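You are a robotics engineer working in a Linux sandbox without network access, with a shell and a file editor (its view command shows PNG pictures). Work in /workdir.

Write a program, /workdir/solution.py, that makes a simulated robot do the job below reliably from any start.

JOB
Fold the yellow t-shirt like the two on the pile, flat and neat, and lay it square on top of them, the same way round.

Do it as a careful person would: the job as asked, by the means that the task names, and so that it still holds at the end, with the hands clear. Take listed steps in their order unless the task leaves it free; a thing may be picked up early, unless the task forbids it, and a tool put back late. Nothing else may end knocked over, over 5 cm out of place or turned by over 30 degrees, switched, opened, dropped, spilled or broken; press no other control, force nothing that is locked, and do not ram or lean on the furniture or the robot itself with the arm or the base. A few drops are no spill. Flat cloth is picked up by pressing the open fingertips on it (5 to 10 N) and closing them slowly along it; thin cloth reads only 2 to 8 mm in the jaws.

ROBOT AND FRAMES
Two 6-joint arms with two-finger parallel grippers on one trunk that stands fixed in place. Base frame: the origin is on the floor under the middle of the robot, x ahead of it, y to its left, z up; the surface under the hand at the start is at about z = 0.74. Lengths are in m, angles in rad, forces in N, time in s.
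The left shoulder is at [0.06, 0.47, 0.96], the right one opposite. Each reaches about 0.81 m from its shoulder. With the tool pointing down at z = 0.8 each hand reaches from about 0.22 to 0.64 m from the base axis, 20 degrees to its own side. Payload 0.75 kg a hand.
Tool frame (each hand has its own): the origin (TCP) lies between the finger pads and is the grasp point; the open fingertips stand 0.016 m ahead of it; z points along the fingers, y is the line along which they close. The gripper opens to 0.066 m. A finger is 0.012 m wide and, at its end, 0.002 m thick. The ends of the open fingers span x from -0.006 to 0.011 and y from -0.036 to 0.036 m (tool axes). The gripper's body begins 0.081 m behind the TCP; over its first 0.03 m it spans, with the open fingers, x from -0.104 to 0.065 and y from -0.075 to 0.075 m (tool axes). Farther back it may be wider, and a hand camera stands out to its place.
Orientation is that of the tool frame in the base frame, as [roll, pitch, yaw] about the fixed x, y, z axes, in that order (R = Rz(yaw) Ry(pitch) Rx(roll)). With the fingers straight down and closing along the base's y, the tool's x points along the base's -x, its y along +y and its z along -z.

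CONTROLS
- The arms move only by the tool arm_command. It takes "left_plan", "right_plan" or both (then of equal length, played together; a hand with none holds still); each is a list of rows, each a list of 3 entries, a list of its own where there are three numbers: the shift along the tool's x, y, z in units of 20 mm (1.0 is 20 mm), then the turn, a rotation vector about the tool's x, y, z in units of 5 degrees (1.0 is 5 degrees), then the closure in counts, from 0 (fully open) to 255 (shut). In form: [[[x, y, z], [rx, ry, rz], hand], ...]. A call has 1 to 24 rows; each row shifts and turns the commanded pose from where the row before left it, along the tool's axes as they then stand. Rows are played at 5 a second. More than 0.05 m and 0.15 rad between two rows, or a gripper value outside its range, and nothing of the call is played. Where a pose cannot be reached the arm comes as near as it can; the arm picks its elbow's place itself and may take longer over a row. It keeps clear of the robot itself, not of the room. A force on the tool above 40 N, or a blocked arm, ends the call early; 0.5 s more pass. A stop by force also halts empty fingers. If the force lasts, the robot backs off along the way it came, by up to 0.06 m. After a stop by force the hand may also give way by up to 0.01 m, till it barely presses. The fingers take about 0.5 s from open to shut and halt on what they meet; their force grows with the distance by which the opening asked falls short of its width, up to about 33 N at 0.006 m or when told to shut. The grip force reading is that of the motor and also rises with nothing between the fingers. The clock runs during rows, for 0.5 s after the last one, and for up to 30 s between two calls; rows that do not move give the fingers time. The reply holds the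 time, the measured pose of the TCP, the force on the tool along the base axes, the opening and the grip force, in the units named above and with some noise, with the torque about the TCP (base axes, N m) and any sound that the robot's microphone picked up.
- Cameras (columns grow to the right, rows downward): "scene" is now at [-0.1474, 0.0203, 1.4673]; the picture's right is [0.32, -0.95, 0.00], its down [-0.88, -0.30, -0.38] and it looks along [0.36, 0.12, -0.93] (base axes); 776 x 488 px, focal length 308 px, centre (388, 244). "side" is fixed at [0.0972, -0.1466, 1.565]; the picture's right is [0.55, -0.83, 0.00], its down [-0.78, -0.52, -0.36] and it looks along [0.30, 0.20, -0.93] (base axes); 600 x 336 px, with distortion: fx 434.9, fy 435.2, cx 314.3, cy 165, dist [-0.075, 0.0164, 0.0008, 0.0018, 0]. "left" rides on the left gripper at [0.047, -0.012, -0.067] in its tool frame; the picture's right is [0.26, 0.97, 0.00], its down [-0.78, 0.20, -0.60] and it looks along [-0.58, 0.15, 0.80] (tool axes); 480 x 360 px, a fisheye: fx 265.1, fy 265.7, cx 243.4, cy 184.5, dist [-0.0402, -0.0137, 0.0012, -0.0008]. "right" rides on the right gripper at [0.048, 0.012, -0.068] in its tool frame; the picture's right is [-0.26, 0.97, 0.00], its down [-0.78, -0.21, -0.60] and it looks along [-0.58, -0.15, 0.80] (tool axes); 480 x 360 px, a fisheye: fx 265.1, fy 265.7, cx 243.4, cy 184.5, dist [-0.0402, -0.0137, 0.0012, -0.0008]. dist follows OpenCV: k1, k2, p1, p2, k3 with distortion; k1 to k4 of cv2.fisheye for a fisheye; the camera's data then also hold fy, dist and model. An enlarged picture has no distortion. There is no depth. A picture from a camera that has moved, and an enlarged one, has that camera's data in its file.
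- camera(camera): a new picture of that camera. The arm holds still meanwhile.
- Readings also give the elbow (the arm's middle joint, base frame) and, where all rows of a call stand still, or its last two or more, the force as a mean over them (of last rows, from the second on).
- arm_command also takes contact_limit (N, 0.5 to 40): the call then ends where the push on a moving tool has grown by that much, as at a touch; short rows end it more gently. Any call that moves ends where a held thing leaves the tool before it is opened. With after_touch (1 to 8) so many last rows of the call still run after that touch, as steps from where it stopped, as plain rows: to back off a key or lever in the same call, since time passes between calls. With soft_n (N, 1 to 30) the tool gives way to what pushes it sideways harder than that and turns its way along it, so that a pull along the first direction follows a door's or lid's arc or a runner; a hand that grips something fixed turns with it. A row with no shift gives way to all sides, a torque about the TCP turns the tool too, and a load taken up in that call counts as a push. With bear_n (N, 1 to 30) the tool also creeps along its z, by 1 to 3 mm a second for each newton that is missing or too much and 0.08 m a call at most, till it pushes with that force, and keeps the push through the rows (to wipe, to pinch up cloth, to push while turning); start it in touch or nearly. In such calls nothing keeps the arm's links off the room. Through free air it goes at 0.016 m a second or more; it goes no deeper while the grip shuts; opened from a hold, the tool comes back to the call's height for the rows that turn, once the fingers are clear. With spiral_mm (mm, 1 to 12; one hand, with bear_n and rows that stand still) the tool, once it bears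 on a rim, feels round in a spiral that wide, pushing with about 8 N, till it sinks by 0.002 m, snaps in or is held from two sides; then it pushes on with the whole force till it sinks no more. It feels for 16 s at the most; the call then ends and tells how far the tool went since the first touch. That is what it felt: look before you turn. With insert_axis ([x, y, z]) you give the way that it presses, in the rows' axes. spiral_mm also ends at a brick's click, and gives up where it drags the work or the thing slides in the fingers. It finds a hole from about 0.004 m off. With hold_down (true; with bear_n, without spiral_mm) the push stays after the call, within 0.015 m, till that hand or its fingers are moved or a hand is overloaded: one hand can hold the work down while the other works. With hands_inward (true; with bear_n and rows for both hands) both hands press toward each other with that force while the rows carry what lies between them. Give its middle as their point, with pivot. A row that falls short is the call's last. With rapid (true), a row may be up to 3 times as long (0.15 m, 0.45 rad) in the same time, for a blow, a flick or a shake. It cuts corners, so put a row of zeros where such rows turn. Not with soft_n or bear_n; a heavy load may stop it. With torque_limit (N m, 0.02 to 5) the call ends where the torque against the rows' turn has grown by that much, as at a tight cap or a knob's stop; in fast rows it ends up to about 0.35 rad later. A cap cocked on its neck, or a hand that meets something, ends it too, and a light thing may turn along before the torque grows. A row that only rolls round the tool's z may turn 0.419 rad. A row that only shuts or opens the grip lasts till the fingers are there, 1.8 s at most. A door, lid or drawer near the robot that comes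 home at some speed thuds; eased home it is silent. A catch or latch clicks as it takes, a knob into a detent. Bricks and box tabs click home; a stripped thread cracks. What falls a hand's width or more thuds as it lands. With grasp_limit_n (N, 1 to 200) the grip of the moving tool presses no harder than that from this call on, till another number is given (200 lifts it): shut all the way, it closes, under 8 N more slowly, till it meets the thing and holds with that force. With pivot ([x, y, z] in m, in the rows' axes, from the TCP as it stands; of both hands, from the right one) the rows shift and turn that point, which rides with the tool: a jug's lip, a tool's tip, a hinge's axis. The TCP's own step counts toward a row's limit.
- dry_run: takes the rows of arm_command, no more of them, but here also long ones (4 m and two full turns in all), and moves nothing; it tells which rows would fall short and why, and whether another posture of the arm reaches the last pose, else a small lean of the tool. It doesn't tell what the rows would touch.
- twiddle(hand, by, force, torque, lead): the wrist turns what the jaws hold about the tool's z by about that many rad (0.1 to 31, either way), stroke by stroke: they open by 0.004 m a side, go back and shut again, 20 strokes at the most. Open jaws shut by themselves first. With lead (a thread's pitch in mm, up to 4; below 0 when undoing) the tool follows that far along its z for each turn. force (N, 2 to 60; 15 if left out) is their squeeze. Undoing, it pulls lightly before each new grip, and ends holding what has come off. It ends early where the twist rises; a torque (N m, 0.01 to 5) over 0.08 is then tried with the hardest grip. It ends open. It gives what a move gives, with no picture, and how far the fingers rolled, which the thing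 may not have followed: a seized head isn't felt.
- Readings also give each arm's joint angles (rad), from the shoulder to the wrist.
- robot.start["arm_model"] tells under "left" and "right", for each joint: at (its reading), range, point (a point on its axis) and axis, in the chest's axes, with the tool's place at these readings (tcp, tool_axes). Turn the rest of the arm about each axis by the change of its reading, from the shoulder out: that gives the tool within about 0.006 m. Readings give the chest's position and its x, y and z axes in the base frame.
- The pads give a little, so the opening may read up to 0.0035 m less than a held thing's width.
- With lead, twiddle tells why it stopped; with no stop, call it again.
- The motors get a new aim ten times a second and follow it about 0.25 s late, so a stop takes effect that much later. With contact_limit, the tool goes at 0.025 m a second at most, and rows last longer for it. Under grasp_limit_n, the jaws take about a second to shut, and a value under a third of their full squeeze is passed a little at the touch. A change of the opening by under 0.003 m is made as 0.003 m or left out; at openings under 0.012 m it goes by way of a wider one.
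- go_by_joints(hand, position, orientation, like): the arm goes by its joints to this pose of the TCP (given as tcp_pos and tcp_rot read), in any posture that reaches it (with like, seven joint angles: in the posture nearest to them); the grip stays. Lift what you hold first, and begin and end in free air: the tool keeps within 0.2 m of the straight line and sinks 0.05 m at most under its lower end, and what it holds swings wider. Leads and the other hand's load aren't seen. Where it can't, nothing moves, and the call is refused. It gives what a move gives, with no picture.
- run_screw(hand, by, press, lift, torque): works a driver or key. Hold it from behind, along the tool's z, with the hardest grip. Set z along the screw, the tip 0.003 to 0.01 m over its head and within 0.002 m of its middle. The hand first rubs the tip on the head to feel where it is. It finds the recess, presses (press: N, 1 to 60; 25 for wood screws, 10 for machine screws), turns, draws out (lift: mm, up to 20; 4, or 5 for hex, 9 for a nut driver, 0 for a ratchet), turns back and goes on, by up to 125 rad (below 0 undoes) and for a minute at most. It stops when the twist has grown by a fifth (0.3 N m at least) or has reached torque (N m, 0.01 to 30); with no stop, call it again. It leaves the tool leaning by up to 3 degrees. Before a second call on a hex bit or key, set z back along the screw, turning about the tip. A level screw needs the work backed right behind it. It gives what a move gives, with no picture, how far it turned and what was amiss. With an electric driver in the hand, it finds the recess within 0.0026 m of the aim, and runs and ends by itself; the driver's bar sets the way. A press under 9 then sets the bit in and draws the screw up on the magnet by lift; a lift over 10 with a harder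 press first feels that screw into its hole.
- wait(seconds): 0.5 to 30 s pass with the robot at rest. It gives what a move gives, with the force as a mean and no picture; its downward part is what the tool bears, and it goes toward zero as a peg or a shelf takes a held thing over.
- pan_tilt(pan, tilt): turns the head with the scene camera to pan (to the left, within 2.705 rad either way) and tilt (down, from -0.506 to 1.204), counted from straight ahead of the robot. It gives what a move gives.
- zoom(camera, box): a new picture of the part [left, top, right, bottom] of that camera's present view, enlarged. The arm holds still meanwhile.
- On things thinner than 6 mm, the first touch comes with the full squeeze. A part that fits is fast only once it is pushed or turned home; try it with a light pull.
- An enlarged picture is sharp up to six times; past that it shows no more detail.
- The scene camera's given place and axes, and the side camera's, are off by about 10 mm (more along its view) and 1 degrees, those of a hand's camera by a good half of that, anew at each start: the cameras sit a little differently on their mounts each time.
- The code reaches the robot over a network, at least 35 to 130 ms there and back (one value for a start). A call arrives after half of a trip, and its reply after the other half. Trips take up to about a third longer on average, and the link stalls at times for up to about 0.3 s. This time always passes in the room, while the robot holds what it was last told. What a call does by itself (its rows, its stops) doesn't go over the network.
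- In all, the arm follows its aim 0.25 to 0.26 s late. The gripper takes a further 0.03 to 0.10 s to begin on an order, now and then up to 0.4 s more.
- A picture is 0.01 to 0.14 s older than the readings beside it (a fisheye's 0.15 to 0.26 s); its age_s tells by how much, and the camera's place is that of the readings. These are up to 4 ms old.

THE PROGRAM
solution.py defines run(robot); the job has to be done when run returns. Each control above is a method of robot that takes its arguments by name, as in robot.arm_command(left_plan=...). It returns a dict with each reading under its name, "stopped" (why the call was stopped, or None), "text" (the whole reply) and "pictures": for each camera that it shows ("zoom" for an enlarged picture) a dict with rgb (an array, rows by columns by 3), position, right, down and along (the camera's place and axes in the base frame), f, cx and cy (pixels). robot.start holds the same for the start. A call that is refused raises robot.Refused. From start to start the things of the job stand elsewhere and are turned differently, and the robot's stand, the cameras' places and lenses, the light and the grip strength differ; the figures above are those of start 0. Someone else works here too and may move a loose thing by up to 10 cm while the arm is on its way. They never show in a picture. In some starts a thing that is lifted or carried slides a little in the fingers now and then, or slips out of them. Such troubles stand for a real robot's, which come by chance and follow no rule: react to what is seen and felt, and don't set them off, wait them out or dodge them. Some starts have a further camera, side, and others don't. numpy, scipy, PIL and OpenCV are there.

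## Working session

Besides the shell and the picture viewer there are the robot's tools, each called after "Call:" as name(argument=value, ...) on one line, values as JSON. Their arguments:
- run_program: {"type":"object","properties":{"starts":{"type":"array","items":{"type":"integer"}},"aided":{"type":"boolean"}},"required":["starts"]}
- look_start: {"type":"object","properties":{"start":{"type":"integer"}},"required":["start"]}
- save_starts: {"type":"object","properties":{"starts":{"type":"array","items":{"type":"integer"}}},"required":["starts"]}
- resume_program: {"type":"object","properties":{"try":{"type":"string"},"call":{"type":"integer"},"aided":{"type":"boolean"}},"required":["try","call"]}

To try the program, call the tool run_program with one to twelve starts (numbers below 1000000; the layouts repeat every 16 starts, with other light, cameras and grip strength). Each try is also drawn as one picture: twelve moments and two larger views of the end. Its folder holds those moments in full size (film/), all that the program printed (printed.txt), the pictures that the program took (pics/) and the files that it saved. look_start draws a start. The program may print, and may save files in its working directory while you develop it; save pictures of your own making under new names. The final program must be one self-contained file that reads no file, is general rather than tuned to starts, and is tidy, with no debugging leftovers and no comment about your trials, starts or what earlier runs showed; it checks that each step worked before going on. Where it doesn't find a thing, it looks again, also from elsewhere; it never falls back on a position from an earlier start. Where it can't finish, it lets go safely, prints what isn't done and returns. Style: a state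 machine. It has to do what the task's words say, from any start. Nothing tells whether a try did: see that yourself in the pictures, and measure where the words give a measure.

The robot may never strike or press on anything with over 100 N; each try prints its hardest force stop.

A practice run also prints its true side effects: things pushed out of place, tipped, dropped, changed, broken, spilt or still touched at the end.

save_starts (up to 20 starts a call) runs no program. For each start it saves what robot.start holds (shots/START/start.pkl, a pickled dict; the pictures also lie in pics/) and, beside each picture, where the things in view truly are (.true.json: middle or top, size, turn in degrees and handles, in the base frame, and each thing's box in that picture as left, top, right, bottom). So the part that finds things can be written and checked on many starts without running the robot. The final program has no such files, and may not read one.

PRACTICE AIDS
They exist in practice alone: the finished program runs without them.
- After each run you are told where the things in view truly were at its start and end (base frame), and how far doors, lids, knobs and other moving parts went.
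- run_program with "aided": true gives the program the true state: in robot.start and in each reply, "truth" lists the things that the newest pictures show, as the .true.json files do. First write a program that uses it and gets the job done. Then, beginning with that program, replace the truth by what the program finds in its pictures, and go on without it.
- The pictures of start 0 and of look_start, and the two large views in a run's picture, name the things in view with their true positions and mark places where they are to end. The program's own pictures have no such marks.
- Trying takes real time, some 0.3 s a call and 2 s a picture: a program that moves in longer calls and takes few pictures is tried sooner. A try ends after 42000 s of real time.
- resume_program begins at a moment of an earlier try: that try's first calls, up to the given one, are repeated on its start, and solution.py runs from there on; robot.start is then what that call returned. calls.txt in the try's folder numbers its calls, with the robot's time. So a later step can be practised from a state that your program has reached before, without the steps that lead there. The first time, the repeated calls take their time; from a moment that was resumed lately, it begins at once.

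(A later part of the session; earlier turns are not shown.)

```bash
cd /workdir; cat dev/src/e_plan.py; cat dev/src/z_debug.py; cat dev/x_e.py dev/x_par.py dev/x_var.py dev/x_run.py
```

```text
# ---------------------------------------------------------------- planning

# The hands' way as (v, height) when they lay the shirt open: its body goes down away from the robot,
# then they draw back, which turns the collar out from under it.
LAY_OPEN = [(-0.3, 0.31), (-0.23, 0.25), (0.05, 0.125), (0.03, 0.085), (-0.035, 0.02)]
# Their way as (u, height) when they hold a crease: out to the other crease, and back over what is laid.
TUCK = [(0.06, 0.33), (0.055, 0.295), (-0.094, 0.157), (-0.064, 0.117), (0.01, 0.05), (0.038, 0.032), (0.055, 0.02)]
TUCK_TURN = 4                                   # the first waypoint after the other crease has formed
TUCK_EXTRA = np.array([0.01, -0.002])           # how much more cloth lies between the creases at the collar and the hem
RETUCK_EXTRA = np.array([0.004, -0.006])        # the same where the shirt has been unfolded from a strip
# Their way as (u, height) when they hold a strip's edge and lay its other side open.
UNFOLD = [(-0.2, 0.34), (-0.22, 0.3), (0.04, 0.045)]
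# Their way as (v, height) over the pile's middle when they hold the strip by its fold.
STACK = [(-0.117, 0.223), (-0.117, 0.188), (-0.115, 0.163), (-0.091, 0.14), (0.035, 0.05), (0.06, 0.028)]
STACK_TOUCH = 2                                 # the first waypoint at which the shirt touches the pile
RIDGE = 0.065                                   # the v of the ridge that these grips leave
CREASE_SPAN, CREASE_MIDDLE = 0.325, 0.208       # distance and middle (v) of the two grips on a crease
CREASE_SLACK, FOLD_SLACK = 0.5, 0.3
PILE_ROOM = 0.04                                # that a grip needs beside the pile

# The fingers come down width apart along across, with their middle lead beyond the point meet on
# which they shut. The hand may turn by slack from that; roll lowers the finger on the across side.
# Where they then hold less than least, they try again one step farther into the cloth.
Grip = namedtuple("Grip", "meet across width lead slack roll step least pitch", defaults=(ANY_CLOTH, 0.3))
Posture = namedtuple("Posture", "cost place rot")


def edge_grip(edge, out, depth):
    """One finger stays on the cloth while the other sweeps the edge up against it."""
    width = depth + 0.018
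    return Grip(edge - out * depth, out, width, width / 2, 0.9, 0.1, -0.005 * out)


def end_grip(end, out, depth):
    """The fingers come down on both sides of something that sticks out, leaning away from the folds behind it."""
    return Grip(end - out * depth, left_of(out), 0.03 + depth, 0.006, 0.9, 0.0, -0.007 * out, pitch=0.55)


def crease_grip(middle, across, inward, slack):
    """Both fingers come down on the cloth and gather a ridge of its front and back."""
    return Grip(middle, across, 0.042, 0.006, slack, 0.0, 0.002 * inward, TWO_LAYERS)


def loose_grip(middle, along, inward):
    """Both fingers come down on the cloth and gather it, whichever way suits the hand."""
    return Grip(middle, along, 0.042, 0.0, 1.3, 0.0, 0.003 * inward, TWO_LAYERS)


def fold_grip(middle, along, inward):
    """Both fingers come down on the strip and gather a ridge across it, with the side that is tucked under."""
    return Grip(middle, along, 0.058, 0.006, FOLD_SLACK, 0.0, 0.004 * inward, FOUR_LAYERS)


def postures_for(hand, grip, pile):
    """The postures in which a hand can make a grip, best first."""
    turn, flip, pitch = (a.ravel() for a in np.meshgrid(
        np.linspace(-grip.slack, grip.slack, 9), [-1, 1], np.arange(0.1, STEEPEST_PITCH + 0.01, 0.1)))
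    across = angle_of(grip.across) + turn
    yaw = across + flip * np.pi / 2
    rot = Rotation.from_euler("ZYX", np.column_stack([yaw, np.pi - pitch, -flip * grip.roll]))
    place = grip.meet + grip.lead * heading(across).T
    tip = np.column_stack([place, np.full(len(place), TABLE_Z + grip.width / 2 * np.sin(grip.roll))])
    margin = np.minimum(reach_margin(hand, tip, rot), reach_margin(hand, at(grip.meet, 0.0), rot))
    fingers = [[0, side * grip.width / 2, z] for side in SIDES for z in (0, -0.02)]
    hull = tip[:, None] + np.vstack([HAND_HULL, fingers]) @ rot.as_matrix().transpose(0, 2, 1)
    in_pile = np.minimum(depth_in(pile.corners(0.018), hull), TABLE_Z + PILE_HEIGHT + 0.012 - hull[..., 2])
    away = np.abs(wrap(yaw - azimuth(hand, grip.meet)))
    cost = (turn / grip.slack) ** 2 + 2 * (pitch - grip.pitch) ** 2 + 0.3 * away + 40 * np.maximum(0.02 - margin, 0)
    cost += 150 * np.maximum(in_pile.max(1), 0)
    clear = (in_pile.max(1) < 0.004) & (depth_in(pile.corners(), grip.meet) < -PILE_ROOM) & (depth_in_deck(hull) < 0)
    clear &= hull[:, :len(HAND_HULL), 2].min(1) > TABLE_Z + 0.008
    usable = np.flatnonzero((margin > 0.002) & clear & (away < 1.6))
    return [Posture(cost[i], place[i], rot[int(i)]) for i in usable[np.argsort(cost[usable])]]


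def cost_of(postures):
    return sum(posture.cost for posture in postures)


def choose_postures(grips, pile):
    """The best postures for a grip by each hand that keep the arms apart; none where there are none."""
    options = [postures_for(hand, grip, pile) for hand, grip in grips.items()]
    for room, choice in itertools.product((0.064, 0.055), sorted(itertools.product(*options), key=cost_of)):
        poses = {hand: (at(posture.place, 0.0), posture.rot) for hand, posture in zip(grips, choice)}
        if len(poses) == 1 or hands_gap(*poses.values()) > 0.012 and forearms_gap(poses) > room:
            return dict(zip(grips, choice))
    return {}


def sliding_shift(choices, outline, table, pile):
    """How to slide a shirt so that the hands can make one of these choices of grips; None where that does not help."""
    options = []
    for way, turn, grips in itertools.product((0.05, 0.08, 0.11, 0.15), np.radians(np.arange(0, 360, 30)), choices):
        shift = way * heading(turn)
        astray = max(-depth_in(table, outline + shift).min(), depth_in(pile.corners(0.02), outline + shift).max(), 0)
        tried = [[postures_for(hand, grip._replace(meet=grip.meet + share * shift), pile)[:1]
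                  for hand, grip in grips.items()] for share in (0.6, 1.0)]
        if astray < 0.06 and all(tried[0] + tried[1]):
            options.append((cost_of(best for best, in tried[0]) + 5 * way + 40 * astray, shift, grips))
    for _, shift, grips in sorted(options, key=lambda option: option[0])[:12]:
        if choose_postures({hand: grip._replace(meet=grip.meet + shift) for hand, grip in grips.items()}, pile):
            return shift
    return None


def sides_for(along):
    """For each hand, the side of a frame with this direction that lies toward it."""
    return dict(zip(HANDS, SIDES if along[0] > 0 else SIDES[::-1]))


class Spots:
    """Ways in which a frame could lie on the table, to be rated together."""

    def __init__(self, table, pile, origins, turns):
        self.table, self.pile, self.origin = table, pile, np.atleast_2d(origins)
        self.v = heading(np.atleast_1d(turns)).T
        self.sides = sides_for(self.v.mean(0))
        self.pile_shift = np.zeros(2)
        self.cost = 0.06 * np.abs(wrap(np.atleast_1d(turns), np.pi))

    @classmethod
    def everywhere(cls, table, pile, direction):
        turns = direction + np.radians(np.arange(-50, 51, 5))
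        x, y, turn = (a.ravel() for a in np.meshgrid(np.arange(0.2, 0.75, 0.01), np.arange(-0.3, 0.4, 0.01), turns))
        return cls(table, pile, np.column_stack([x, y]), turn)

    def world(self, u, v):
        return self.origin + u * self.v[:, ::-1] * [-1, 1] + v * self.v

    def want(self, margin, enough, weight=1.0):
        """A margin costs a little under enough, and much under zero."""
        self.cost += weight * (np.maximum(enough - margin, 0) + 10 * np.maximum(-margin, 0))

    def on_table(self, u, v, inside=0.0, weight=1.0):
        self.want(depth_in(self.table, self.world(u, v)) - inside, 0.02, weight)

    def off_pile(self, points):
        corners = self.pile.corners(0.015)
        corners = cv2.convexHull(np.float32(np.vstack([corners, corners + self.pile_shift])))[:, 0]
        self.want(-np.max([depth_in(corners, self.world(u, v)) for u, v in points], 0), 0.02, 2.0)

    def before_deck(self, u, v, room):
        self.want(self.world(u, v)[:, 0] - DECK_X - room, 0.02)

    def in_reach(self, hands, points, weight=1.0):
        """One of the hands is to reach all the points, each given as (u, v, height)."""
        margins = [[best_margin(hand, self.world(u, v), height) for u, v, height in points] for hand in hands]
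        self.want(np.min(margins, 1).max(0) - 0.005, 0.04, weight)

    def pinch_margin(self, hand, u, v, turns, slack):
        """The reach to spare for a pinch in which the fingers point within slack of one of these turns from v."""
        way = self.world(u, v) - SHOULDER[hand][:2]
        margins = []
        for turn, pitch in itertools.product(turns, (0.5, STEEPEST_PITCH)):
            yaw = angle_of(self.v.T) + turn
            yaw += np.clip(wrap(angle_of(way.T) - yaw), -slack, slack)
            wrist = way + WRIST[2] * np.sin(pitch) * heading(yaw).T
            height = TABLE_Z - WRIST[2] * np.cos(pitch) - SHOULDER[hand][2]
            margins.append(wrist_range(height) - np.linalg.norm(wrist, axis=1))
        return np.max(margins, 0) - 0.005

    def best(self):
        index = self.cost.argmin()
        return Frame(self.origin[index], self.v[index])


def laying_margin(frame):
    """The reach that the hands have to spare when they lay the shirt on a pile with this frame."""
    return min(best_margin(hand, frame.world([side * 0.06, v]), PILE_HEIGHT + height) - 0.004
               for hand, side in sides_for(frame.v).items() for v, height in STACK)


def fetching_shift(table, pile):
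    """The shortest slide, about along its cross axis, that brings the pile well within the reach of both hands."""
    if laying_margin(pile.frame) > 0.004:
        return np.zeros(2)
    slides = sorted(itertools.product(np.arange(-0.3, 0.3, 0.005), (0.0, -0.25, 0.25)),
                    key=lambda slide: abs(slide[0]) + 0.1 * abs(slide[1]))
    for enough, (way, slant) in itertools.product((0.03, 0.01, 0.0, -0.01, -0.02), slides):
        shift = way * heading(angle_of(pile.frame.u) + slant)
        on_table = depth_in(table, pile.corners() + shift).min() > -0.02
        if on_table and laying_margin(Frame(pile.frame.origin + shift, pile.frame.v)) > enough:
            return shift
    raise GiveUp("the pile cannot be slid to where both hands reach it, so the shirt is not on it")


def strip_spot(table, pile, side, collar_hand, hem_hand):
    """Where the shirt is to lie with its sides tucked under, its collar away from the robot."""
    spots = Spots.everywhere(table, pile, np.pi)
    spots.pile_shift = fetching_shift(table, pile)
    for edge in SIDES:
        spots.on_table(edge * (CREASE + 0.02), 0.0, 0.005)
        spots.on_table(edge * CREASE, LENGTH, -0.01)
        spots.off_pile([(edge * (CREASE + 0.04), v) for v in np.linspace(0.0, LENGTH, 8)])
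        spots.before_deck(edge * CREASE, LENGTH, 0.065)
    for hand, end in ((collar_hand, -1), (hem_hand, 1)):
        v = CREASE_MIDDLE + end * (CREASE_SPAN / 2 + 0.015)
        spots.in_reach([hand], [(side * u, v, height) for u, height in TUCK])
    for hand, edge in spots.sides.items():
        spots.want(spots.pinch_margin(hand, edge * 0.06, HALF_LENGTH, [-edge * np.pi / 2], FOLD_SLACK), 0.03)
        spots.off_pile([(edge * (CREASE + 0.06), HALF_LENGTH)])
    return spots.best(), spots.cost.min()


def has_room(table, pile):
    """Whether the hands reach enough of the table beside the pile to fold the shirt there."""
    return any(strip_spot(table, pile, side, *hands)[1] < 0.5 for side in SIDES for hands in (HANDS, HANDS[::-1]))


def unfolding_spot(table, pile, side, collar_hand, hem_hand):
    """Where a strip is to lie when it is laid down from one edge, so that its other side lies open."""
    spots = Spots.everywhere(table, pile, np.pi)
    for u, v in ((CREASE, 0.0), (CREASE, LENGTH - 0.02), (-HALF_WIDTH, 0.04), (-HALF_WIDTH, LENGTH - 0.02)):
        spots.on_table(side * u, v)
    spots.off_pile([(-side * SLEEVE_END[0], SLEEVE_END[1])]
                   + [(side * u, v) for u in (CREASE + 0.03, -HALF_WIDTH) for v in np.linspace(0.0, LENGTH, 8)])
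    spots.before_deck(-side * CREASE, LENGTH, 0.115)
    for hand, end in ((collar_hand, -1), (hem_hand, 1)):
        v = CREASE_MIDDLE + end * CREASE_SPAN / 2
        spots.in_reach([hand], [(side * u, v, height) for u, height in UNFOLD], 0.5)
        spots.want(spots.pinch_margin(hand, -side * CREASE, v, [np.pi], CREASE_SLACK) - 0.01, 0.05, 0.7)
    return spots.best(), spots.cost.min()


def hem_spot(table, pile):
    """Where the shirt is to lie, its collar away from the robot, when it is laid down from its hem."""
    spots = Spots.everywhere(table, pile, np.pi)
    for hand, side in spots.sides.items():
        spots.on_table(side * SHOULDER_END[0], SHOULDER_END[1], 0.01)
        spots.on_table(side * HALF_WIDTH, LENGTH, 0.015)
        spots.off_pile([(side * SLEEVE_END[0], SLEEVE_END[1])]
                       + [(side * u, v) for u in (0.05, HALF_WIDTH) for v in np.linspace(0.05, LENGTH, 7)])
        spots.before_deck(side * CREASE, 0.0, 0.06)
        spots.before_deck(side * HALF_WIDTH, LENGTH, 0.07)
        spots.in_reach([hand], [(side * HEM_GRIP, 0.0, 0.39), (side * HEM_GRIP, LENGTH - 0.025, 0.015)])
    return spots.best()


def opening_spot(table, pile, span):
    """Where two hands, span apart, are to end when they lay the shirt away from the robot.

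    From there they are to reach one of its creases, the hand on the pile's side at the hem.
    """
    spots = Spots.everywhere(table, pile, 0.0)
    pile_side = np.sign(pile.frame.origin[1])
    spots.cost += np.abs(spots.origin - [0.53, -0.1 * pile_side]) @ [0.3, 0.1]
    for hand, side in spots.sides.items():
        spots.on_table(side * span / 2, 0.0, -0.015)
        spots.on_table(side * HALF_WIDTH, -0.24, 0.0, 0.3)
        spots.off_pile([(side * (span / 2 + 0.035), v) for v in (-0.05, 0.0)]
                       + [(side * u, v) for u in (0.05, HALF_WIDTH) for v in np.linspace(-0.26, 0.03, 6)])
        spots.before_deck(side * HALF_WIDTH, -0.29, 0.02)
        spots.in_reach([hand], [(side * span / 2, 0.0, 0.02), (side * span / 2, -0.31, 0.3)])
    margins = [[spots.pinch_margin(hand, crease * CREASE, -0.17 if side == pile_side else 0.07, [0.0], CREASE_SLACK)
                for hand, side in spots.sides.items()] for crease in SIDES]
    spots.want(np.min(margins, 1).max(0) - 0.01, 0.05, 0.7)
    return spots.best()
import time as _time, os as _os, pickle as _pickle
np.set_printoptions(precision=3, suppress=True, linewidth=200)
_t0 = _time.time(); _logf = open('log.txt', 'a'); _shots = []
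def log(*a): print(*a, file=_logf, flush=True)
def log_move(arms, rows):
    r = arms.reading
    log(f"  . t={r['time_s']} real={_time.time()-_t0:.0f} n={len(rows)}", *[f"{h[0]}:{arms.measured(h).tip} lag{np.round(arms.lag(h)*1000).astype(int)} F{np.round(r[h+'_ft_force']).astype(int)} o={r[h+'_opening']*1000:.1f}" for h in rows[0]])
def log_truth(reply, tag=''):
    t = [x for x in reply.get('truth') or [] if 'own_corners' in x]
    if 'PILES' in globals(): log('   piles', [(x['name'][:8], x['centre'], x.get('yaw')) for x in reply.get('truth') or [] if 'own_corners' not in x])
    if t: log('   truth', tag, t[0]['own_corners'], t[0]['neck'], 'open', t[0]['lies_open'], 'top', t[0]['top_z'], 'corners', [c[:2] for c in t[0]['corners']])
    b = [x for x in reply.get('truth') or [] if 'blue' in x['name']]
    if t and b and np.linalg.norm(np.subtract(t[0]['centre'], b[0]['centre'])) < 0.09:
        f = Frame(b[0]['centre'][:2], -heading(np.radians(b[0]['yaw'] + 90)))
        log('   TRUE on pile: corners', (1000 * f.local(t[0]['corners'])).round().tolist(), 'centre', (1000 * f.local(t[0]['centre'])).round(), 'neck', (1000 * f.local(t[0]['neck'])).round(), 'own', (1000 * f.local(t[0]['own_corners'])).round().tolist(), 'top', t[0]['top_z'], 'pile', b[0]['centre'], b[0]['yaw'])
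def keep(rgb, tag='', S=390):
    im = np.ascontiguousarray(rgb[:, :, ::-1]); cv2.imwrite(f'v{len(_shots):02d}_{tag.split(" ")[0]}.jpg', im); k = min(S/im.shape[1], S/im.shape[0])
    im = cv2.resize(im, None, fx=k, fy=k, interpolation=cv2.INTER_AREA)[:S, :S]
    o = np.zeros((S, S, 3), np.uint8); o[:im.shape[0], :im.shape[1]] = im
    cv2.putText(o, f"{len(_shots)} {tag}", (3, 14), 0, .48, (255, 0, 0), 2); _shots.append(o)
    t = _shots + [o*0]*(-len(_shots) % 4)
    cv2.imwrite('mont0.jpg', np.vstack([np.hstack(t[i:i+4]) for i in range(0, len(t), 4)]))
def dump(name, obj): _pickle.dump(obj, open(name + '.pkl', 'wb'))
def start_no():
    import re; return int(re.search(r'start(\d+)', _os.getcwd()).group(1))
class Counted:
    def __init__(s, r, n=0): s.r = r; s.start = r.start; s.n = n; s.last = r.start; s.Refused = getattr(r, 'Refused', Exception)
    def __getattr__(s, k):
        def f(**kw):
            out = getattr(s.r, k)(**kw); s.n += 1; s.last = out; return out
        return f
def show(m, tag=None):
    P = m.shirt.plan; im = P.rgb.copy()
    if m.pile: cv2.polylines(im, [np.round(P.pixel(m.pile.corners())).astype(np.int32)], True, (255, 0, 0), 1)
    keep(im, tag or m.state_name); log_truth(m.robot.last, 'look')
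def checkpoint(m, state):
    m.state_name = state.__name__; n = getattr(m.robot, 'n', 0)
    log(f"STATE {state.__name__} call={n} t={m.arms.reading['time_s']} real={_time.time()-_t0:.0f}")
    def plain(x):
        if isinstance(x, (Waypoint, Grip)): return (type(x).__name__, tuple(x))
        if type(x) is tuple: return tuple(map(plain, x))
        if isinstance(x, (Frame, Box, Shirt, Plan, View, Arms)): return (type(x).__name__, {k: plain(v) for k, v in vars(x).items() if k not in ('robot', 'xy')})
        if isinstance(x, dict): return {k: plain(v) for k, v in x.items()}
        return x
    dump(f'ck{n:03d}', {k: plain(v.__name__ if k == 'lookout' else v) for k, v in vars(m).items() if k not in ('robot', 'head_poses', 'choices', 'first')})
def restore(m, path):
    def rich(x):
        if isinstance(x, tuple) and len(x) == 2 and isinstance(x[0], str):
            if x[0] in ('Waypoint', 'Grip'): return globals()[x[0]](*x[1])
            o = object.__new__(globals()[x[0]]); vars(o).update(rich(x[1]))
            if x[0] == 'Plan':
                st = (o.count - np.arange(2*o.count))*o.cell; o.xy = np.stack(np.meshgrid(o.centre[0]+st, o.centre[1]+st, indexing='ij'), -1)
            return o
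        if isinstance(x, dict): return {k: rich(v) for k, v in x.items()}
        if type(x) is tuple: return tuple(map(rich, x))
        return x
    vars(m).update(rich(_pickle.load(open(path, 'rb')))); m.arms.robot = m.robot
    if isinstance(getattr(m, 'lookout', 0), str): m.lookout = getattr(m, m.lookout)
    return getattr(m, m.state_name, None)

class Still:
    """answers moves with the present reading, to rebuild the commanded pose after a resume"""
    def __init__(s, r): s.r = r
    def arm_command(s, **k): return s.r
def resumed(robot, run, n, ck=None):
    c = Counted(robot, n); m = Folder(c) if 'left_tcp_pos' in robot.start else None
    if m is None: c.start = c.wait(seconds=.5); m = Folder(c)
    reading = c.start; state = restore(m, f'/workdir/runs/{run}/ck{(n if ck is None else ck):03d}.pkl'); m.arms.reading = reading
    return m, state
def go(m, state, stop=(), limit=60):
    global checkpoint
    plain, t0 = checkpoint, m.arms.reading['time_s']
    def checkpoint(m, state):
        plain(m, state)
        if state.__name__ in stop or m.arms.reading['time_s'] > t0 + limit: raise KeyboardInterrupt
    m.first = state
    try: m.run()
    except KeyboardInterrupt: pass
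    except Exception:
        import traceback; log(traceback.format_exc())

def log_packet(m):
    f = m.pile.frame; S = m.shirt
    log("   packet edges L", (1000 * S.side_edge(f, -1, -0.07, 0.07)[::2]).round(), "R", (1000 * S.side_edge(f, 1, -0.07, 0.07)[::2]).round(), "ends", [[round(1000 * S.end_edge(f, e, u)) for u in (-.06, 0, .06)] for e in (-1, 1)], "print", (1000 * f.local(S.print_centre)).round())
def variant():
    k = int(open('/workdir/tmp/cnt').read()); open('/workdir/tmp/cnt', 'w').write(str(k + 1)); log('VARIANT', k); return k

def hand_views(m, grips):
    if 'HAND_VIEWS' not in globals(): return
    out = {h: (m.robot.camera(camera=h)['pictures'][h], tuple(m.arms.measured(h)), m.arms.offset[h]) for h in grips}
    dump(f'hv{m.robot.n:03d}', dict(views=out, outline=m.shirt.outline, state=m.state_name))
def run(robot):
    k=variant(); G=globals()
    try:
        m,s=resumed(robot,'072_start183',95)
        go(m,s,('stretch_crease',),45)
    except Exception:
        import traceback; log(traceback.format_exc())

LIMIT=260
VARIANTS={n:{'FORCE_TUCKS':2} for n in range(286,302)}
_checkpoint=checkpoint
def checkpoint(m,state):
    _checkpoint(m,state)
    t=m.arms.reading['time_s']
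    if t>LIMIT and state.__name__ in ('open_heap','hang_by_ends','hang_by_hem','hang_by_crease') or t>LIMIT+70: raise KeyboardInterrupt
def run(robot):
    globals().update(VARIANTS.get(start_no(),{}))
    try: Folder(Counted(robot)).run()
    except BaseException:
        import traceback; log(traceback.format_exc()[-900:])
```

```bash
cd /workdir; grep -n "STATE\|FAILED\|TEXT" runs/082_start301/log.txt | head -60; echo; awk '/STATE take_strip/,/STATE release/' runs/082_start301/log.txt | head -50 | cut -c1-330
```

```text
1:STATE survey call=0 t=0.0 real=0
7:STATE assess call=8 t=8.6 real=7
13:STATE choose_opening call=12 t=11.5 real=11
15:STATE open_heap call=12 t=11.5 real=12
25:STATE spread call=18 t=20.2 real=72
35:STATE lay_open call=26 t=27.5 real=128
38:STATE assess call=28 t=33.5 real=173
45:STATE hang_by_crease call=32 t=36.7 real=181
56:STATE stretch_crease call=38 t=46.1 real=227
67:STATE tuck_sides call=47 t=54.9 real=310
70:STATE check_strip call=49 t=61.5 real=368
81:STATE hang_by_edge call=53 t=65.6 real=372
112:STATE unfold_side call=71 t=114.2 real=882
117:STATE check_side call=75 t=123.5 real=973
123:STATE hang_by_crease call=79 t=128.1 real=977
134:STATE stretch_crease call=85 t=137.7 real=1023
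145:STATE tuck_sides call=94 t=147.7 real=1133
148:STATE check_strip call=96 t=154.1 real=1197
159:STATE take_strip call=100 t=158.3 real=1201
178:STATE lay_on_pile call=111 t=174.9 real=1332
185:   TEXT ['time_s: 181.9', "left hand out of reach, approached as far as the arm can: row 7 (row 7: the arm can't take that pose from this posture; short by 0.015 m and 0.017 rad)"]
186:   FAILED a hand fell short of its way 
187:STATE recover call=119 t=181.9 real=1413
189:STATE release call=120 t=187.3 real=1469
194:STATE assess call=124 t=195.1 real=1505
200:STATE choose_opening call=128 t=196.0 real=1507
202:STATE hang_by_ends call=128 t=196.0 real=1507
211:   TEXT ['time_s: 203.5', 'stops so far: 1, the hardest at 57 N', 'stopped in row 5 (left hand): the force on the tool passed its limit at 57 N (the readings are from after the stop); the commanded pose is now the measured one']
213:STATE spread call=134 t=205.9 real=1557
226:STATE recover call=145 t=219.1 real=1645
228:STATE release call=146 t=221.9 real=1663
233:STATE assess call=150 t=229.7 real=1686
239:STATE choose_opening call=154 t=230.7 real=1688
241:STATE open_heap call=154 t=230.7 real=1688
242:   FAILED the shirt lies out of reach 
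243:STATE slide_shirt call=154 t=230.7 real=1688
252:STATE assess call=160 t=240.5 real=1721
258:STATE choose_opening call=164 t=243.9 real=1725
260:STATE open_heap call=164 t=243.9 real=1726
269:STATE spread call=169 t=252.9 real=1760
276:STATE lay_open call=174 t=259.4 real=1804
279:STATE assess call=176 t=265.2 real=1846
285:STATE choose_opening call=180 t=268.4 real=1849
287:STATE hang_by_ends call=180 t=268.4 real=1849

STATE take_strip call=100 t=158.3 real=1201
   pinch left meet [0.434 0.151] place [0.428 0.152] cost 0.46 fingers [-0.039 -0.563 -0.825] y [ 0.998 -0.07   0.   ] right meet [0.426 0.035] place [0.42  0.035] cost 0.25 fingers [ 0.033  0.478 -0.878] y [-0.998  0.07  -0.   ]
  . t=162.2 real=1203 n=15 l:[0.426 0.153 0.79 ] lag[-2  1  5] F[-7  4  3] o=57.7 r:[0.421 0.031 0.788] lag[ 2 -4  3] F[-7 -8  4] o=57.7
  . t=163.4 real=1212 n=3 l:[0.428 0.15  0.752] lag[-1  0  5] F[-7  5  7] o=58.0 r:[0.42  0.035 0.751] lag[ 2 -3  4] F[ -8 -10   5] o=58.0
  . t=164.2 real=1221 n=1 l:[0.43  0.149 0.752] lag[ 1 -2 10] F[-7  5 11] o=58.0 r:[0.421 0.038 0.75 ] lag[ 3 -1  8] F[ -8 -10  10] o=58.0
  . t=164.9 real=1230 n=1 r:[0.422 0.039 0.75 ] lag[ 4  1 12] F[-7 -9 11] o=58.0
   roll left 0.3 T[0.07, 0.4, -0.22] right 0.1 T[-0.27, 0.47, 0.23]
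   depth left 0.0110
   depth right 0.0110
  . t=167.4 real=1259 n=9 l:[0.432 0.149 0.764] lag[-3 -1 -6] F[ 5 -5 -7] o=4.7 r:[0.422 0.035 0.754] lag[ -3  -3 -16] F[ 8 10 -6] o=5.2
   RETRY ['left', 'right']
  . t=169.8 real=1282 n=9 l:[0.432 0.15  0.753] lag[ 3 -1 -3] F[10 -4 -7] o=57.7 r:[0.424 0.036 0.75 ] lag[ 6 -2 -6] F[11 11 -4] o=58.2
  . t=170.5 real=1289 n=1 l:[0.43  0.151 0.753] lag[ 1  0 -3] F[10 -4 -6] o=57.7 r:[0.422 0.035 0.751] lag[ 4 -3 -5] F[11 11 -2] o=58.2
  . t=171.7 real=1299 n=3 l:[0.43  0.145 0.754] lag[ 1 -2  7] F[-4  3  5] o=57.7 r:[0.419 0.041 0.752] lag[ 0 -2  5] F[ -8 -10   7] o=58.2
  . t=172.4 real=1305 n=1 l:[0.431 0.144 0.753] lag[ 2 -3 11] F[-6  5 14] o=57.7 r:[0.42  0.043 0.751] lag[2 1 9] F[-6 -9 10] o=58.5
   roll left -3.3 T[0.06, 0.41, -0.28] right -3.3 T[-0.29, 0.42, 0.19]
   depth left 0.0110
   depth right 0.0110
  . t=174.9 real=1332 n=9 l:[0.431 0.146 0.764] lag[-4 -1 -6] F[ 3 -3 -8] o=6.0 r:[0.421 0.04  0.755] lag[ -3  -2 -15] F[ 6  8 -7] o=6.8
STATE lay_on_pile call=111 t=174.9 real=1332
  . t=177.1 real=1356 n=8 l:[0.429 0.149 0.999] lag[ -5  -5 -11] F[-1 -4 -7] o=6.0 r:[0.42  0.03  0.995] lag[ -5   5 -15] F[ 1  4 -5] o=6.5
   pile ends [29.074 31.756 35.555 32.873] [0.803 0.817 1.626 0.754]
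   pile ends [27.767 32.798 37.737 32.706] [0.752 0.815 1.71  0.723]
   pile again [-0.  0.]
  . t=179.7 real=1386 n=9 l:[ 0.433 -0.176  0.974] lag[-2 -1  6] F[-1  1  3] o=5.7 r:[ 0.473 -0.285  0.974] lag[-3 11  6] F[0 2 4] o=6.5
  . t=181.9 real=1413 n=12 l:[ 0.341 -0.207  0.873] lag[74 25 65] F[0 0 3] o=5.7 r:[ 0.372 -0.322  0.862] lag[63 32 54] F[ 8  2 -5] o=6.5
   TEXT ['time_s: 181.9', "left hand out of reach, approached as far as the arm can: row 7 (row 7: the arm can't take that pose from this posture; short by 0.015 m and 0.017 rad)"]
   FAILED a hand fell short of its way 
STATE recover call=119 t=181.9 real=1413
  . t=187.3 real=1469 n=23 l:[0.458 0.195 0.766] lag[-2  5  1] F[-10   8   6] o=5.7 r:[0.489 0.084 0.758] lag[ 29 -26  -7] F[ 4 -1  2] o=6.5
STATE release call=120 t=187.3 real=1469
```

```bash
cd /workdir; cat dev/src/b_camera.py dev/src/c_scene.py dev/src/d_shirt.py; cat dev/off.py dev/ed.py dev/build.py
```

```text
# ---------------------------------------------------------------- camera

class View:
    """A picture with its camera, whose place and axes carry the correction found for them."""

    def __init__(self, picture, correction=np.zeros(6)):
        self.picture = picture
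        self.rgb = picture["rgb"]
        self.position = np.asarray(picture["position"]) + correction[:3]
        axes = np.array([picture["right"], picture["down"], picture["along"]], float)
        self.axes = Rotation.from_rotvec(correction[3:]).apply(axes)
        self.focal = picture["f"]
        self.centre = np.array([picture["cx"], picture["cy"]])

    def pixel(self, points):
        seen = (np.asarray(points) - self.position) @ self.axes.T
        return self.centre + self.focal * seen[..., :2] / seen[..., 2:]

    def pixels_per_metre(self, point):
        return self.focal / ((point - self.position) @ self.axes[2])

    def ray(self, pixels):
        return self.axes[2] + (np.asarray(pixels) - self.centre) / self.focal @ self.axes[:2]

    def place(self, pixels, height):
        """Where pixels lie on the level that is so high over the table."""
        ray = self.ray(pixels)
        return self.position[:2] + ray[..., :2] * (TABLE_Z + height - self.position[2]) / ray[..., 2:]

    def sample(self, points):
        """The colours at a grid of points; black where the picture does not reach."""
        pixels = self.pixel(points).astype(np.float32)
        return cv2.remap(self.rgb, pixels[..., 0], pixels[..., 1], cv2.INTER_LINEAR)


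class Plan:
    """A picture redrawn as seen from straight above, on one level over the table."""

    def __init__(self, view, centre, half, cell, height=0.005):
        self.view, self.centre, self.cell = view, np.asarray(centre, float), cell
        self.count = int(half / cell)
        steps = (self.count - np.arange(2 * self.count)) * cell
        self.xy = np.stack(np.meshgrid(centre[0] + steps, centre[1] + steps, indexing="ij"), -1)
        self.rgb = view.sample(np.dstack([self.xy, np.full(self.xy.shape[:2], TABLE_Z + height)]))

    def world(self, pixels):
        return self.centre + (self.count - np.asarray(pixels)[..., ::-1]) * self.cell

    def pixel(self, xy):
        return (self.count - (np.asarray(xy)[..., :2] - self.centre) / self.cell)[..., ::-1]

    def read(self, image, xy):
        column, row = np.moveaxis(self.pixel(xy), -1, 0)
        return ndimage.map_coordinates(image, [row, column], order=1, mode="nearest")

    def fill(self, polygon):
        mask = np.zeros(self.xy.shape[:2], np.uint8)
        return cv2.fillPoly(mask, [np.round(self.pixel(polygon)).astype(np.int32)], 1) > 0


def find_fingertip(view, hand):
    """The pixel of the shut fingers' point, a dark wedge near where the hand is read; or None."""
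    cell, reach, radius = 0.0005, 160, 50
    expected = view.pixel(hand.tip)
    ahead = unit(expected - view.pixel(hand.tip - 0.03 * hand.rot.apply(UP)))
    axes = np.array([ahead, left_of(ahead)]) * cell * view.pixels_per_metre(hand.tip)
    grid = np.stack(np.meshgrid(*[np.arange(-reach, reach + 1)] * 2), -1)
    pixels = (expected + grid @ axes).astype(np.float32)
    patch = cv2.remap(view.rgb, pixels[..., 0], pixels[..., 1], cv2.INTER_LINEAR, borderMode=cv2.BORDER_REPLICATE)
    bright = patch.max(2)
    dark = (bright < 0.55 * np.median(bright[:, reach:])).astype(np.uint8)
    outline = largest_contour(cv2.morphologyEx(dark, cv2.MORPH_OPEN, np.ones((3, 3), np.uint8)))
    if not len(outline):
        return None
    dark = cv2.fillPoly(np.zeros(dark.shape, np.float32), [outline], 1.0)
    x, y = np.meshgrid(*[np.arange(-radius, radius + 1)] * 2)
    distance, bearing = np.hypot(x, y), np.degrees(np.abs(np.arctan2(y, x)))
    inside, around = (distance <= radius) & (bearing > 160), (distance <= radius) & (bearing < 135)
    weights = (inside / inside.sum() - 3 * around / around.sum()) / (0.5 + distance / radius)
    fit = cv2.filter2D(dark, -1, (weights / weights[inside].sum()).astype(np.float32))[radius:-radius, radius:-radius]
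    if fit.max() < 0.75:
        return None
    best = max(grid[radius:-radius, radius:-radius][fit >= 0.75], key=lambda place: place[0])
    point = grid[(np.linalg.norm(grid - best, axis=-1) < radius) & (dark > 0)]
    return expected + (point[point[:, 0] >= point[:, 0].max() - 3].mean(0) - [1, 0]) @ axes


def solve_camera(sightings):
    """The camera's correction and each hand's own offset, from four or more sightings that agree; or None.

    A sighting is (hand, tip, picture, pixel).
    """
    def misfit(x, used):
        errors = []
        for hand, tip, picture, pixel in used:
            view = View(picture, x[:6])
            offset = x[6:8] if hand == "left" else x[8:]
            errors += list((view.pixel(tip + np.r_[offset, 0]) - pixel) / view.pixels_per_metre(tip) / 0.002)
        return np.r_[errors, x[:3] / 0.012, x[3:6] / 0.02, x[6:] / 0.004]

    for count in range(len(sightings), 3, -1):
        fit = min((least_squares(misfit, np.zeros(10), x_scale=0.01, args=(used,))
                   for used in itertools.combinations(sightings, count)), key=lambda fit: fit.cost)
        log("   camera", count, fit.x, f"cost {fit.cost:.1f} worst {np.abs(fit.fun[:-10]).max() * 2:.1f} mm")  #D
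        if np.abs(fit.fun[:-10]).max() < 2.5 and fit.cost < 20:
            return fit.x[:6], {"left": fit.x[6:8], "right": fit.x[8:]}
    return None
# ---------------------------------------------------------------- what lies on the table

def colour_logs(rgb, blur=0.8):
    return np.log(cv2.GaussianBlur(rgb.astype(np.float32), (0, 0), blur) + 8).transpose(2, 0, 1)


def disc(radius):
    return cv2.getStructuringElement(cv2.MORPH_ELLIPSE, (2 * int(radius) + 1,) * 2)


def largest_contour(mask):
    contours = cv2.findContours(mask.astype(np.uint8), cv2.RETR_EXTERNAL, cv2.CHAIN_APPROX_NONE)[0]
    return max(contours, key=cv2.contourArea)[:, 0] if contours else np.zeros((0, 2), np.int32)


def area_of(outline):
    return cv2.contourArea(outline.astype(np.float32)) if len(outline) > 2 else 0.0


def find_table(plan, inside):
    """The corners of the table around a point: each side is the longest straight edge at which light wood ends."""
    _, green, blue = colour_logs(plan.rgb, 1.2)
    fall = np.dstack(np.gradient(3 * green - 2 * blue))
    edge = (np.linalg.norm(fall, axis=-1) > 0.06) & (green > np.percentile(green, 75) - 0.8)
    edge &= ndimage.binary_erosion(plan.rgb.any(-1) & (blue_mask(plan) == 0), disc(4))
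    points, facing = plan.xy[edge] - inside, angle_of(fall[edge].T)
    turns, marks = np.radians(np.arange(360)), np.arange(0.05, 1.2, plan.cell)
    votes = [np.histogram(points[np.abs(wrap(facing - turn)) < 0.3] @ heading(turn), marks)[0] for turn in turns]
    votes = ndimage.convolve1d(votes, [1, 2, 2, 1], axis=1)
    first = votes.max(1).reshape(4, 90).sum(0).argmax()
    normals, distances = [], []
    for near in (first + 90 * np.arange(4)[:, None] + np.arange(-3, 4)) % 360:
        best = near[votes[near].max(1).argmax()]
        normals.append(heading(turns[best]))
        distances.append(marks[votes[best].argmax() + 1 if votes[best].max() * plan.cell > 1.0 else -1])
    return inside + [np.linalg.solve([normals[i - 1], normals[i]], [distances[i - 1], distances[i]]) for i in range(4)]


def yellow_mask(plan):
    """What is yellower than the table around it, which turns yellowish in strong light; gaps in glare are closed."""
    red, green, blue = colour_logs(plan.rgb)
    yellow = 2 * green - red - blue
    small = cv2.resize(yellow, None, fx=plan.cell / 0.008, fy=plan.cell / 0.008, interpolation=cv2.INTER_AREA)
    bare = (small < 0.33) & (small > -0.02)
    for _ in range(3):
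        weight = cv2.GaussianBlur(bare.astype(np.float32), (0, 0), 5)
        level = cv2.GaussianBlur(small * bare, (0, 0), 5) / (weight + 1e-3)
        bare &= small < level + 0.1
    excess = yellow - cv2.resize(level, yellow.shape[::-1])
    glare = plan.rgb[..., 1] > 248
    mask = cv2.morphologyEx((excess > np.where(glare, 0.17, 0.27)).astype(np.uint8), cv2.MORPH_OPEN, disc(1))
    return mask | glare & cv2.morphologyEx(mask, cv2.MORPH_CLOSE, disc(0.015 / plan.cell))


def blue_mask(plan):
    red, _, blue = colour_logs(plan.rgb)
    return cv2.morphologyEx((blue - red > 0.12).astype(np.uint8), cv2.MORPH_OPEN, disc(1))


def resampled(outline, step=0.003):
    """A closed outline with evenly spaced points, running counter-clockwise."""
    if cv2.contourArea(outline.astype(np.float32), oriented=True) < 0:
        outline = outline[::-1]
    closed = ndimage.gaussian_filter1d(outline, 1.0, axis=0, mode="wrap")
    closed = np.vstack([closed, closed[:1]])
    run = np.r_[0, np.cumsum(np.linalg.norm(np.diff(closed, axis=0), axis=1))]
    marks = np.arange(0, run[-1], step)
    return np.stack([np.interp(marks, run, column) for column in closed.T], 1)


def outward_normals(outline, span=3):
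    tangent = np.roll(outline, -span, axis=0) - np.roll(outline, span, axis=0)
    return np.stack([tangent[:, 1], -tangent[:, 0]], 1) / (np.linalg.norm(tangent, axis=1)[:, None] + 1e-9)


def true_outline(plan, outline, thickness):
    """A thick thing's outline without what its rounded edge hides behind it in a slanted view."""
    normals = outward_normals(outline, 5)
    slant = ((outline - plan.view.position[:2]) * normals).sum(1) / (plan.view.position[2] - TABLE_Z)
    return outline - normals * (thickness / 2 * (np.hypot(1, slant) - 1))[:, None]


def extent_of(outline, frame):
    """The lowest and the highest (u, v) of an outline, without its small bumps."""
    return np.percentile(frame.local(outline), [6, 94], axis=0)


class Box:
    """The rectangle that a folded garment fills; its frame lies in the middle."""

    def __init__(self, outline, along):
        turns = angle_of(along) + np.radians(np.arange(-45, 45, 0.5))
        normals = outward_normals(outline, 6)
        bearings = np.arctan2(normals[:, 1], normals[:, 0])
        votes = np.exp(-(wrap(bearings - turns[:, None], np.pi / 2) / 0.15) ** 2).sum(1)
        frame = Frame(outline.mean(0), heading(turns[votes.argmax()]))
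        low, high = extent_of(outline, frame)
        self.frame = Frame(frame.world((low + high) / 2), frame.v)
        self.size = high - low
        self.outline = outline

    def corners(self, margin=0.0):
        return self.frame.world(np.array([[-1, -1], [1, -1], [1, 1], [-1, 1]]) * (self.size / 2 + margin))


def find_pile(view, centre, half, cell):
    """The top shirt of the pile; its collar is at the end with cut corners and a seam on top."""
    plan = Plan(view, centre, half, cell, 0.75 * PILE_HEIGHT)
    outline = plan.world(largest_contour(blue_mask(plan)))
    if not 0.022 < area_of(outline) < 0.055:
        return None
    outline = true_outline(plan, resampled(outline), PILE_HEIGHT / 2)
    box = Box(outline, [1, 0])
    green = colour_logs(plan.rgb, 0.0015 / cell)[1]
    seams = np.abs(cv2.Laplacian(green, -1))
    inner = plan.fill(box.corners(-0.02))
    gaps = cKDTree(outline).query(box.corners())[0]
    gaps = gaps + np.roll(gaps, -1)
    ends = (box.corners() + np.roll(box.corners(), -1, axis=0)) / 2
    lines = np.array([seams[inner & (np.linalg.norm(plan.xy - end, axis=-1) < 0.055)].mean() for end in ends])
    log("   pile ends", 1000 * gaps, lines / lines.mean())  #D
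    return Box(outline, box.frame.origin - ends[(gaps * lines).argmax()])
# ---------------------------------------------------------------- the shirt

# Its pattern, in a Frame whose origin lies between the collar's tips.
HALF_WIDTH, LENGTH, ARMPIT = 0.145, 0.385, 0.16
COLLAR_TIP = 0.047
SHOULDER_END = np.array([0.115, 0.04])
SLEEVE_END = np.array([0.2, 0.13])
UPPER_HALF = np.array([[0.0, 0.004], [COLLAR_TIP, -0.002], [0.06, 0.011], [0.14, 0.048], [0.22, 0.097], [0.182, 0.166]])
SLEEVE_AXIS = 0.5
CREASE, HALF_LENGTH = 0.078, 0.19               # the u of the long creases, and the v of the cross fold
HEM_GRIP = 0.12
PRINT_OFFSET = -0.006                           # the u of the print's middle
SIDES = (1, -1)

Match = namedtuple("Match", "frame score")


def pattern_of(halves):
    """Points along the outline with their outward normals, from each side's lines of corners.

    The lines are given as for the side with positive u, and run from the collar toward the hem.
    """
    points, normals = [], []
    for side, lines in halves.items():
        for line in lines:
            for start, end in zip(line, line[1:]):
                way = np.subtract(end, start)
                count = max(round(np.linalg.norm(way) / 0.008), 1)
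                points += [(start + way * (i + 0.5) / count) * [side, 1] for i in range(count)]
                normals += [-left_of(unit(way)) * [side, 1]] * count
    return np.array(points), np.array(normals)


HEM_PATTERN = pattern_of({side: [[(HALF_WIDTH, LENGTH - 0.12), (HALF_WIDTH, LENGTH), (0.0, LENGTH)]] for side in SIDES})
UPPER_PATTERN = pattern_of({side: [UPPER_HALF] for side in SIDES})


def find_print(plan, outline):
    """The blue of the print on the shirt's chest: blue patches that lie within the yellow outline's hull."""
    hull = plan.fill(cv2.convexHull(outline.astype(np.float32))[:, 0])
    inner = cv2.erode(hull.astype(np.uint8), disc(0.006 / plan.cell))
    labels, count = ndimage.label(blue_mask(plan))
    shares = ndimage.mean(inner, labels, np.arange(1, count + 1)) if count else []
    return np.isin(labels, np.flatnonzero(np.asarray(shares) > 0.5) + 1).astype(np.uint8)


def from_line(values):
    """How far evenly spaced values lie from the straight line that most of them follow."""
    slope, offset = siegelslopes(values)
    return values - offset - slope * np.arange(len(values))


class Shirt:
    """The yellow shirt as one picture shows it."""

    def __init__(self, plan):
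        self.plan = plan
        yellow = yellow_mask(plan)
        outline = plan.world(largest_contour(yellow))
        if area_of(outline) < 0.005:
            raise NotFound("the yellow shirt is not in view")
        motif = find_print(plan, outline)
        self.shows_print = motif.sum() * plan.cell ** 2 > 1e-4
        self.print_centre = plan.xy[motif > 0].mean(0) if self.shows_print else np.zeros(2)
        near = cv2.dilate(motif, disc(0.02 / plan.cell))
        outline = plan.world(largest_contour(
            yellow | near & cv2.morphologyEx(yellow | motif, cv2.MORPH_CLOSE, disc(0.02 / plan.cell))))
        self.area = area_of(outline)
        self.mask = plan.fill(outline)
        self.outline = resampled(outline)
        self.centre = plan.xy[self.mask].mean(0)
        self.distance = plan.cell * (ndimage.distance_transform_edt(~self.mask)
                                     - ndimage.distance_transform_edt(self.mask))

    def _fit(self, pattern, poses, slack):
        """For each pose of a pattern, the share of its points that lie on an edge facing their way."""
        v = np.stack([np.cos(poses[:, 2]), np.sin(poses[:, 2])], -1)[:, None]
        u = v[..., ::-1] * [-1, 1]
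        points = poses[:, None, :2] + pattern[0][:, :1] * u + pattern[0][:, 1:] * v
        normals = pattern[1][:, :1] * u + pattern[1][:, 1:] * v
        outer, inner = (self.plan.read(self.distance, points + normals * step) for step in (0.003, -0.003))
        misfit = np.hypot((outer + inner) / 2, 2 * np.minimum(outer - inner - 0.003, 0))
        return np.exp(-(misfit / slack) ** 2).mean(1)

    def match(self, pattern):
        """The frame in which a pattern fits the outline best."""
        middle = pattern[0].mean(0)
        pattern = (pattern[0] - middle, pattern[1])
        normals = outward_normals(self.outline, 8)[::2]
        poses = []
        for point, normal in zip(pattern[0][::3], pattern[1][::3]):
            angles = np.arctan2(normals[:, 1], normals[:, 0]) - angle_of(normal[::-1])
            v = heading(angles).T
            poses.append(np.column_stack([self.outline[::2] - point[0] * v[:, ::-1] * [-1, 1] - point[1] * v, angles]))
        poses = np.vstack(poses)
        steps = np.stack(np.meshgrid(*[np.arange(-2, 3)] * 3), -1).reshape(-1, 3)
        matches = []
        for pose in poses[np.argsort(-self._fit(pattern, poses, 0.012))[:12]]:
            for size in (0.004, 0.002, 0.0007):
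                tried = pose + steps * [size, size, 8 * size]
                shares = self._fit(pattern, tried, 0.008)
                pose = tried[shares.argmax()]
            frame = Frame(pose[:2], heading(pose[2]))
            matches.append(Match(Frame(frame.world(-middle), frame.v), shares.max()))
        return max(matches, key=lambda match: match.score)

    def collar(self, axis):
        """The frame between the collar's two tips, near the top of another frame's axis, and how far they stand out."""
        points = axis.local(self.outline)
        bulge = ((self.outline - (np.roll(self.outline, 6, 0) + np.roll(self.outline, -6, 0)) / 2)
                 * outward_normals(self.outline, 6)).sum(1)
        aside, down = np.abs(points[:, 0]), points[:, 1]
        near = np.flatnonzero((down < down[aside < 0.07].min() + 0.03) & (aside < 0.1))
        first, second = (a.ravel() for a in np.meshgrid(near, near))
        apart, middle = points[second] - points[first], (points[first] + points[second]) / 2
        fits = (np.abs(apart - [2 * COLLAR_TIP, 0.0]) < [0.017, 0.022]).all(1) & (np.abs(middle[:, 0]) < 0.04)
        scores = fits * np.sqrt(np.maximum(bulge[first], 0) * np.maximum(bulge[second], 0))
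        return Match(Frame(axis.world(middle[scores.argmax()]), axis.v), scores.max())

    def side_edge(self, frame, side, low, high):
        """How far out the outline lies on one side, at stations along the shirt."""
        u, v = frame.local(self.outline).T
        return np.array([np.max(side * u[np.abs(v - station) < 0.005], initial=-1.0)
                         for station in np.arange(low, high + 1e-6, 0.01)])

    def end_edge(self, frame, end, u):
        """Where the outline crosses the line u, at the collar's end (-1) or the hem's (1)."""
        across, v = frame.local(self.outline).T
        return end * np.max(end * v[np.abs(across - u) < 0.003], initial=-1.0)

    def far_ends(self):
        """The two points of a heap that lie farthest apart, the nearer first, each with the way it sticks out.

        On the side away from the camera the outline is that of raised cloth, which truly lies nearer.
        """
        camera = self.plan.view.position
        slant = (self.outline - camera[:2]) / (camera[2] - TABLE_Z)
        facing = (outward_normals(self.outline, 8) * slant).sum(1) / np.linalg.norm(slant, axis=1)
        points = self.outline - slant * (0.028 * np.maximum(facing, 0) ** 1.5)[:, None]
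        gaps = np.linalg.norm(points[:, None] - points, axis=-1)
        ends = sorted(np.unravel_index(gaps.argmax(), gaps.shape), key=lambda i: points[i, 0])
        return [(points[i], self.way_out(self.outline[i])) for i in ends]

    def way_out(self, end):
        """The way in which the cloth sticks out at a point of its outline."""
        cloth = self.plan.xy[self.mask]
        return unit(end - cloth[np.linalg.norm(cloth - end, axis=1) < 0.04].mean(0))

    def sleeve_end(self, frame, side):
        """The middle of what lies farthest out along one sleeve."""
        points = frame.local(self.outline)
        extent = points @ [side * np.cos(SLEEVE_AXIS), np.sin(SLEEVE_AXIS)] - (points[:, 1] > ARMPIT + 0.05)
        return self.tip_by(extent - 3 * np.maximum(HALF_WIDTH + 0.01 - side * points[:, 0], 0))

    def tip_by(self, extent):
        """The middle of the piece of the outline whose points have the greatest extent."""
        near = np.linalg.norm(self.outline - self.outline[extent.argmax()], axis=1) < 0.07
        return self.outline[near & (extent > extent.max() - 0.008)].mean(0)

    def widest_points(self, frame):
        """Where the shirt reaches out farthest to each side."""
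        return [self.tip_by(side * frame.local(self.outline)[:, 0]) for side in SIDES]

    def sleeve_ends(self, hem):
        """The ends of both sleeves, found by the hem's frame or else by the pattern of the shirt's top; or none."""
        if hem:
            ends = self.widest_points(hem)
            return ends if np.abs(hem.local(ends)[:, 0]).min() > HALF_WIDTH + 0.021 else []
        frame, score = self.match(UPPER_PATTERN)
        log(f"   upper {score:.2f}")  #D
        return [self.sleeve_end(frame, side) for side in SIDES] if score > 0.6 and self.area > 0.05 else []

    def limb_ends(self):
        """The ends of two narrow parts that stick far out of a heap; or none."""
        extent = self.plan.read(self.plan.cell * ndimage.distance_transform_edt(self.distance > -0.048), self.outline)
        other = extent * (np.linalg.norm(self.outline - self.tip_by(extent), axis=1) > 0.2)
        return [self.tip_by(extent), self.tip_by(other)] if other.max() > 0.09 and self.area > 0.04 else []

    def neighbouring_corners(self, choose):
        """Of a shirt laid down from a diagonal: the corner that hung lowest, and one end chosen by its distance."""
        ends = [end for end, _ in self.far_ends()]
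        right, left = sorted(ends, key=lambda end: end[1])
        aside = (self.outline - right) @ left_of(unit(left - right))
        corner = self.tip_by(aside)
        return [corner, choose(ends, key=lambda end: np.linalg.norm(end - corner))] if aside.max() > 0.07 else []

    def has_moved(self, plan):
        """Whether a newer picture, with the hands in it, shows yellow cloth where there was none."""
        lit = plan.rgb[..., 1] > 0.45 * np.median(self.plan.rgb[self.mask, 1])
        seen = plan.xy[(yellow_mask(plan) > 0) & lit]
        return (self.plan.read(self.distance, seen) > 0.008).sum() * plan.cell ** 2 > 0.0006
import sys,os; sys.path.insert(0,'/workdir/dev'); os.chdir('/workdir/tmp')
from sol import *
import pickle,json,glob,re
def loadpic(f):
    j=json.load(open(f[:-4]+'.json'))
    j={k:(np.array(v) if isinstance(v,list) else v) for k,v in j.items()}; j['rgb']=cv2.imread(f)[:,:,::-1].copy(); return j
def zooms(run): return sorted(glob.glob(f'/workdir/runs/{run}/pics/*zoom.png'))
def draw(im,P,xy,c,closed=True): cv2.polylines(im,[np.round(P.pixel(xy)).astype(np.int32)],closed,c,1)
def dots(im,P,xy,c,r=2):
    for p in np.round(P.pixel(np.reshape(xy,(-1,2)))).astype(int): cv2.circle(im,tuple(int(v) for v in p),r,c,-1)
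def sheet(T,n,f='a.jpg'):
    h=max(t.shape[0] for t in T); w=max(t.shape[1] for t in T); T=[np.pad(t,((0,h-t.shape[0]),(0,w-t.shape[1]),(0,0))) for t in T]; T+=[T[0]*0]*(-len(T)%n)
    cv2.imwrite('/workdir/tmp/'+f,np.vstack([np.hstack(T[i:i+n]) for i in range(0,len(T),n)]))
def ck(run,n):
    m=object.__new__(Folder); m.robot=None; restore(m,f'/workdir/runs/{run}/ck{n:03d}.pkl'); return m
def cks(run): return [int(f[-7:-4]) for f in sorted(glob.glob(f'/workdir/runs/{run}/ck*.pkl'))]
def sub(f,a,b,n=1):
    s=open(f).read(); assert s.count(a)>=1,(f,a); assert n==0 or s.count(a)==n,(f,a,s.count(a)); open(f,'w').write(s.replace(a,b))
def between(f,a,b,new):
    s=open(f).read(); i=s.index(a); j=s.index(b,i); open(f,'w').write(s[:i]+new+s[j:])
A,B,C,D,P,M=['/workdir/dev/src/'+n+'.py' for n in('a_base','b_camera','c_scene','d_shirt','e_plan','f_machine')]
"""build.py final | dev [extra.py]  -> solution.py ;  lib -> dev/sol.py"""
import sys,glob,re
mode=sys.argv[1]
parts=[open(f).read() for f in sorted(glob.glob('/workdir/dev/src/[a-y]*.py'))]
src='\n\n'.join(parts)
if mode=='final':
    src=''.join(l for l in src.splitlines(True) if not l.rstrip().endswith('#D'))
else:
    src+='\n\n'+open('/workdir/dev/src/z_debug.py').read()
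    for f in sys.argv[2:]: src+='\n\n'+open(f).read()
compile(src,'solution.py','exec')
open('/workdir/dev/sol.py' if mode=='lib' else '/workdir/solution.py','w').write(src)
```

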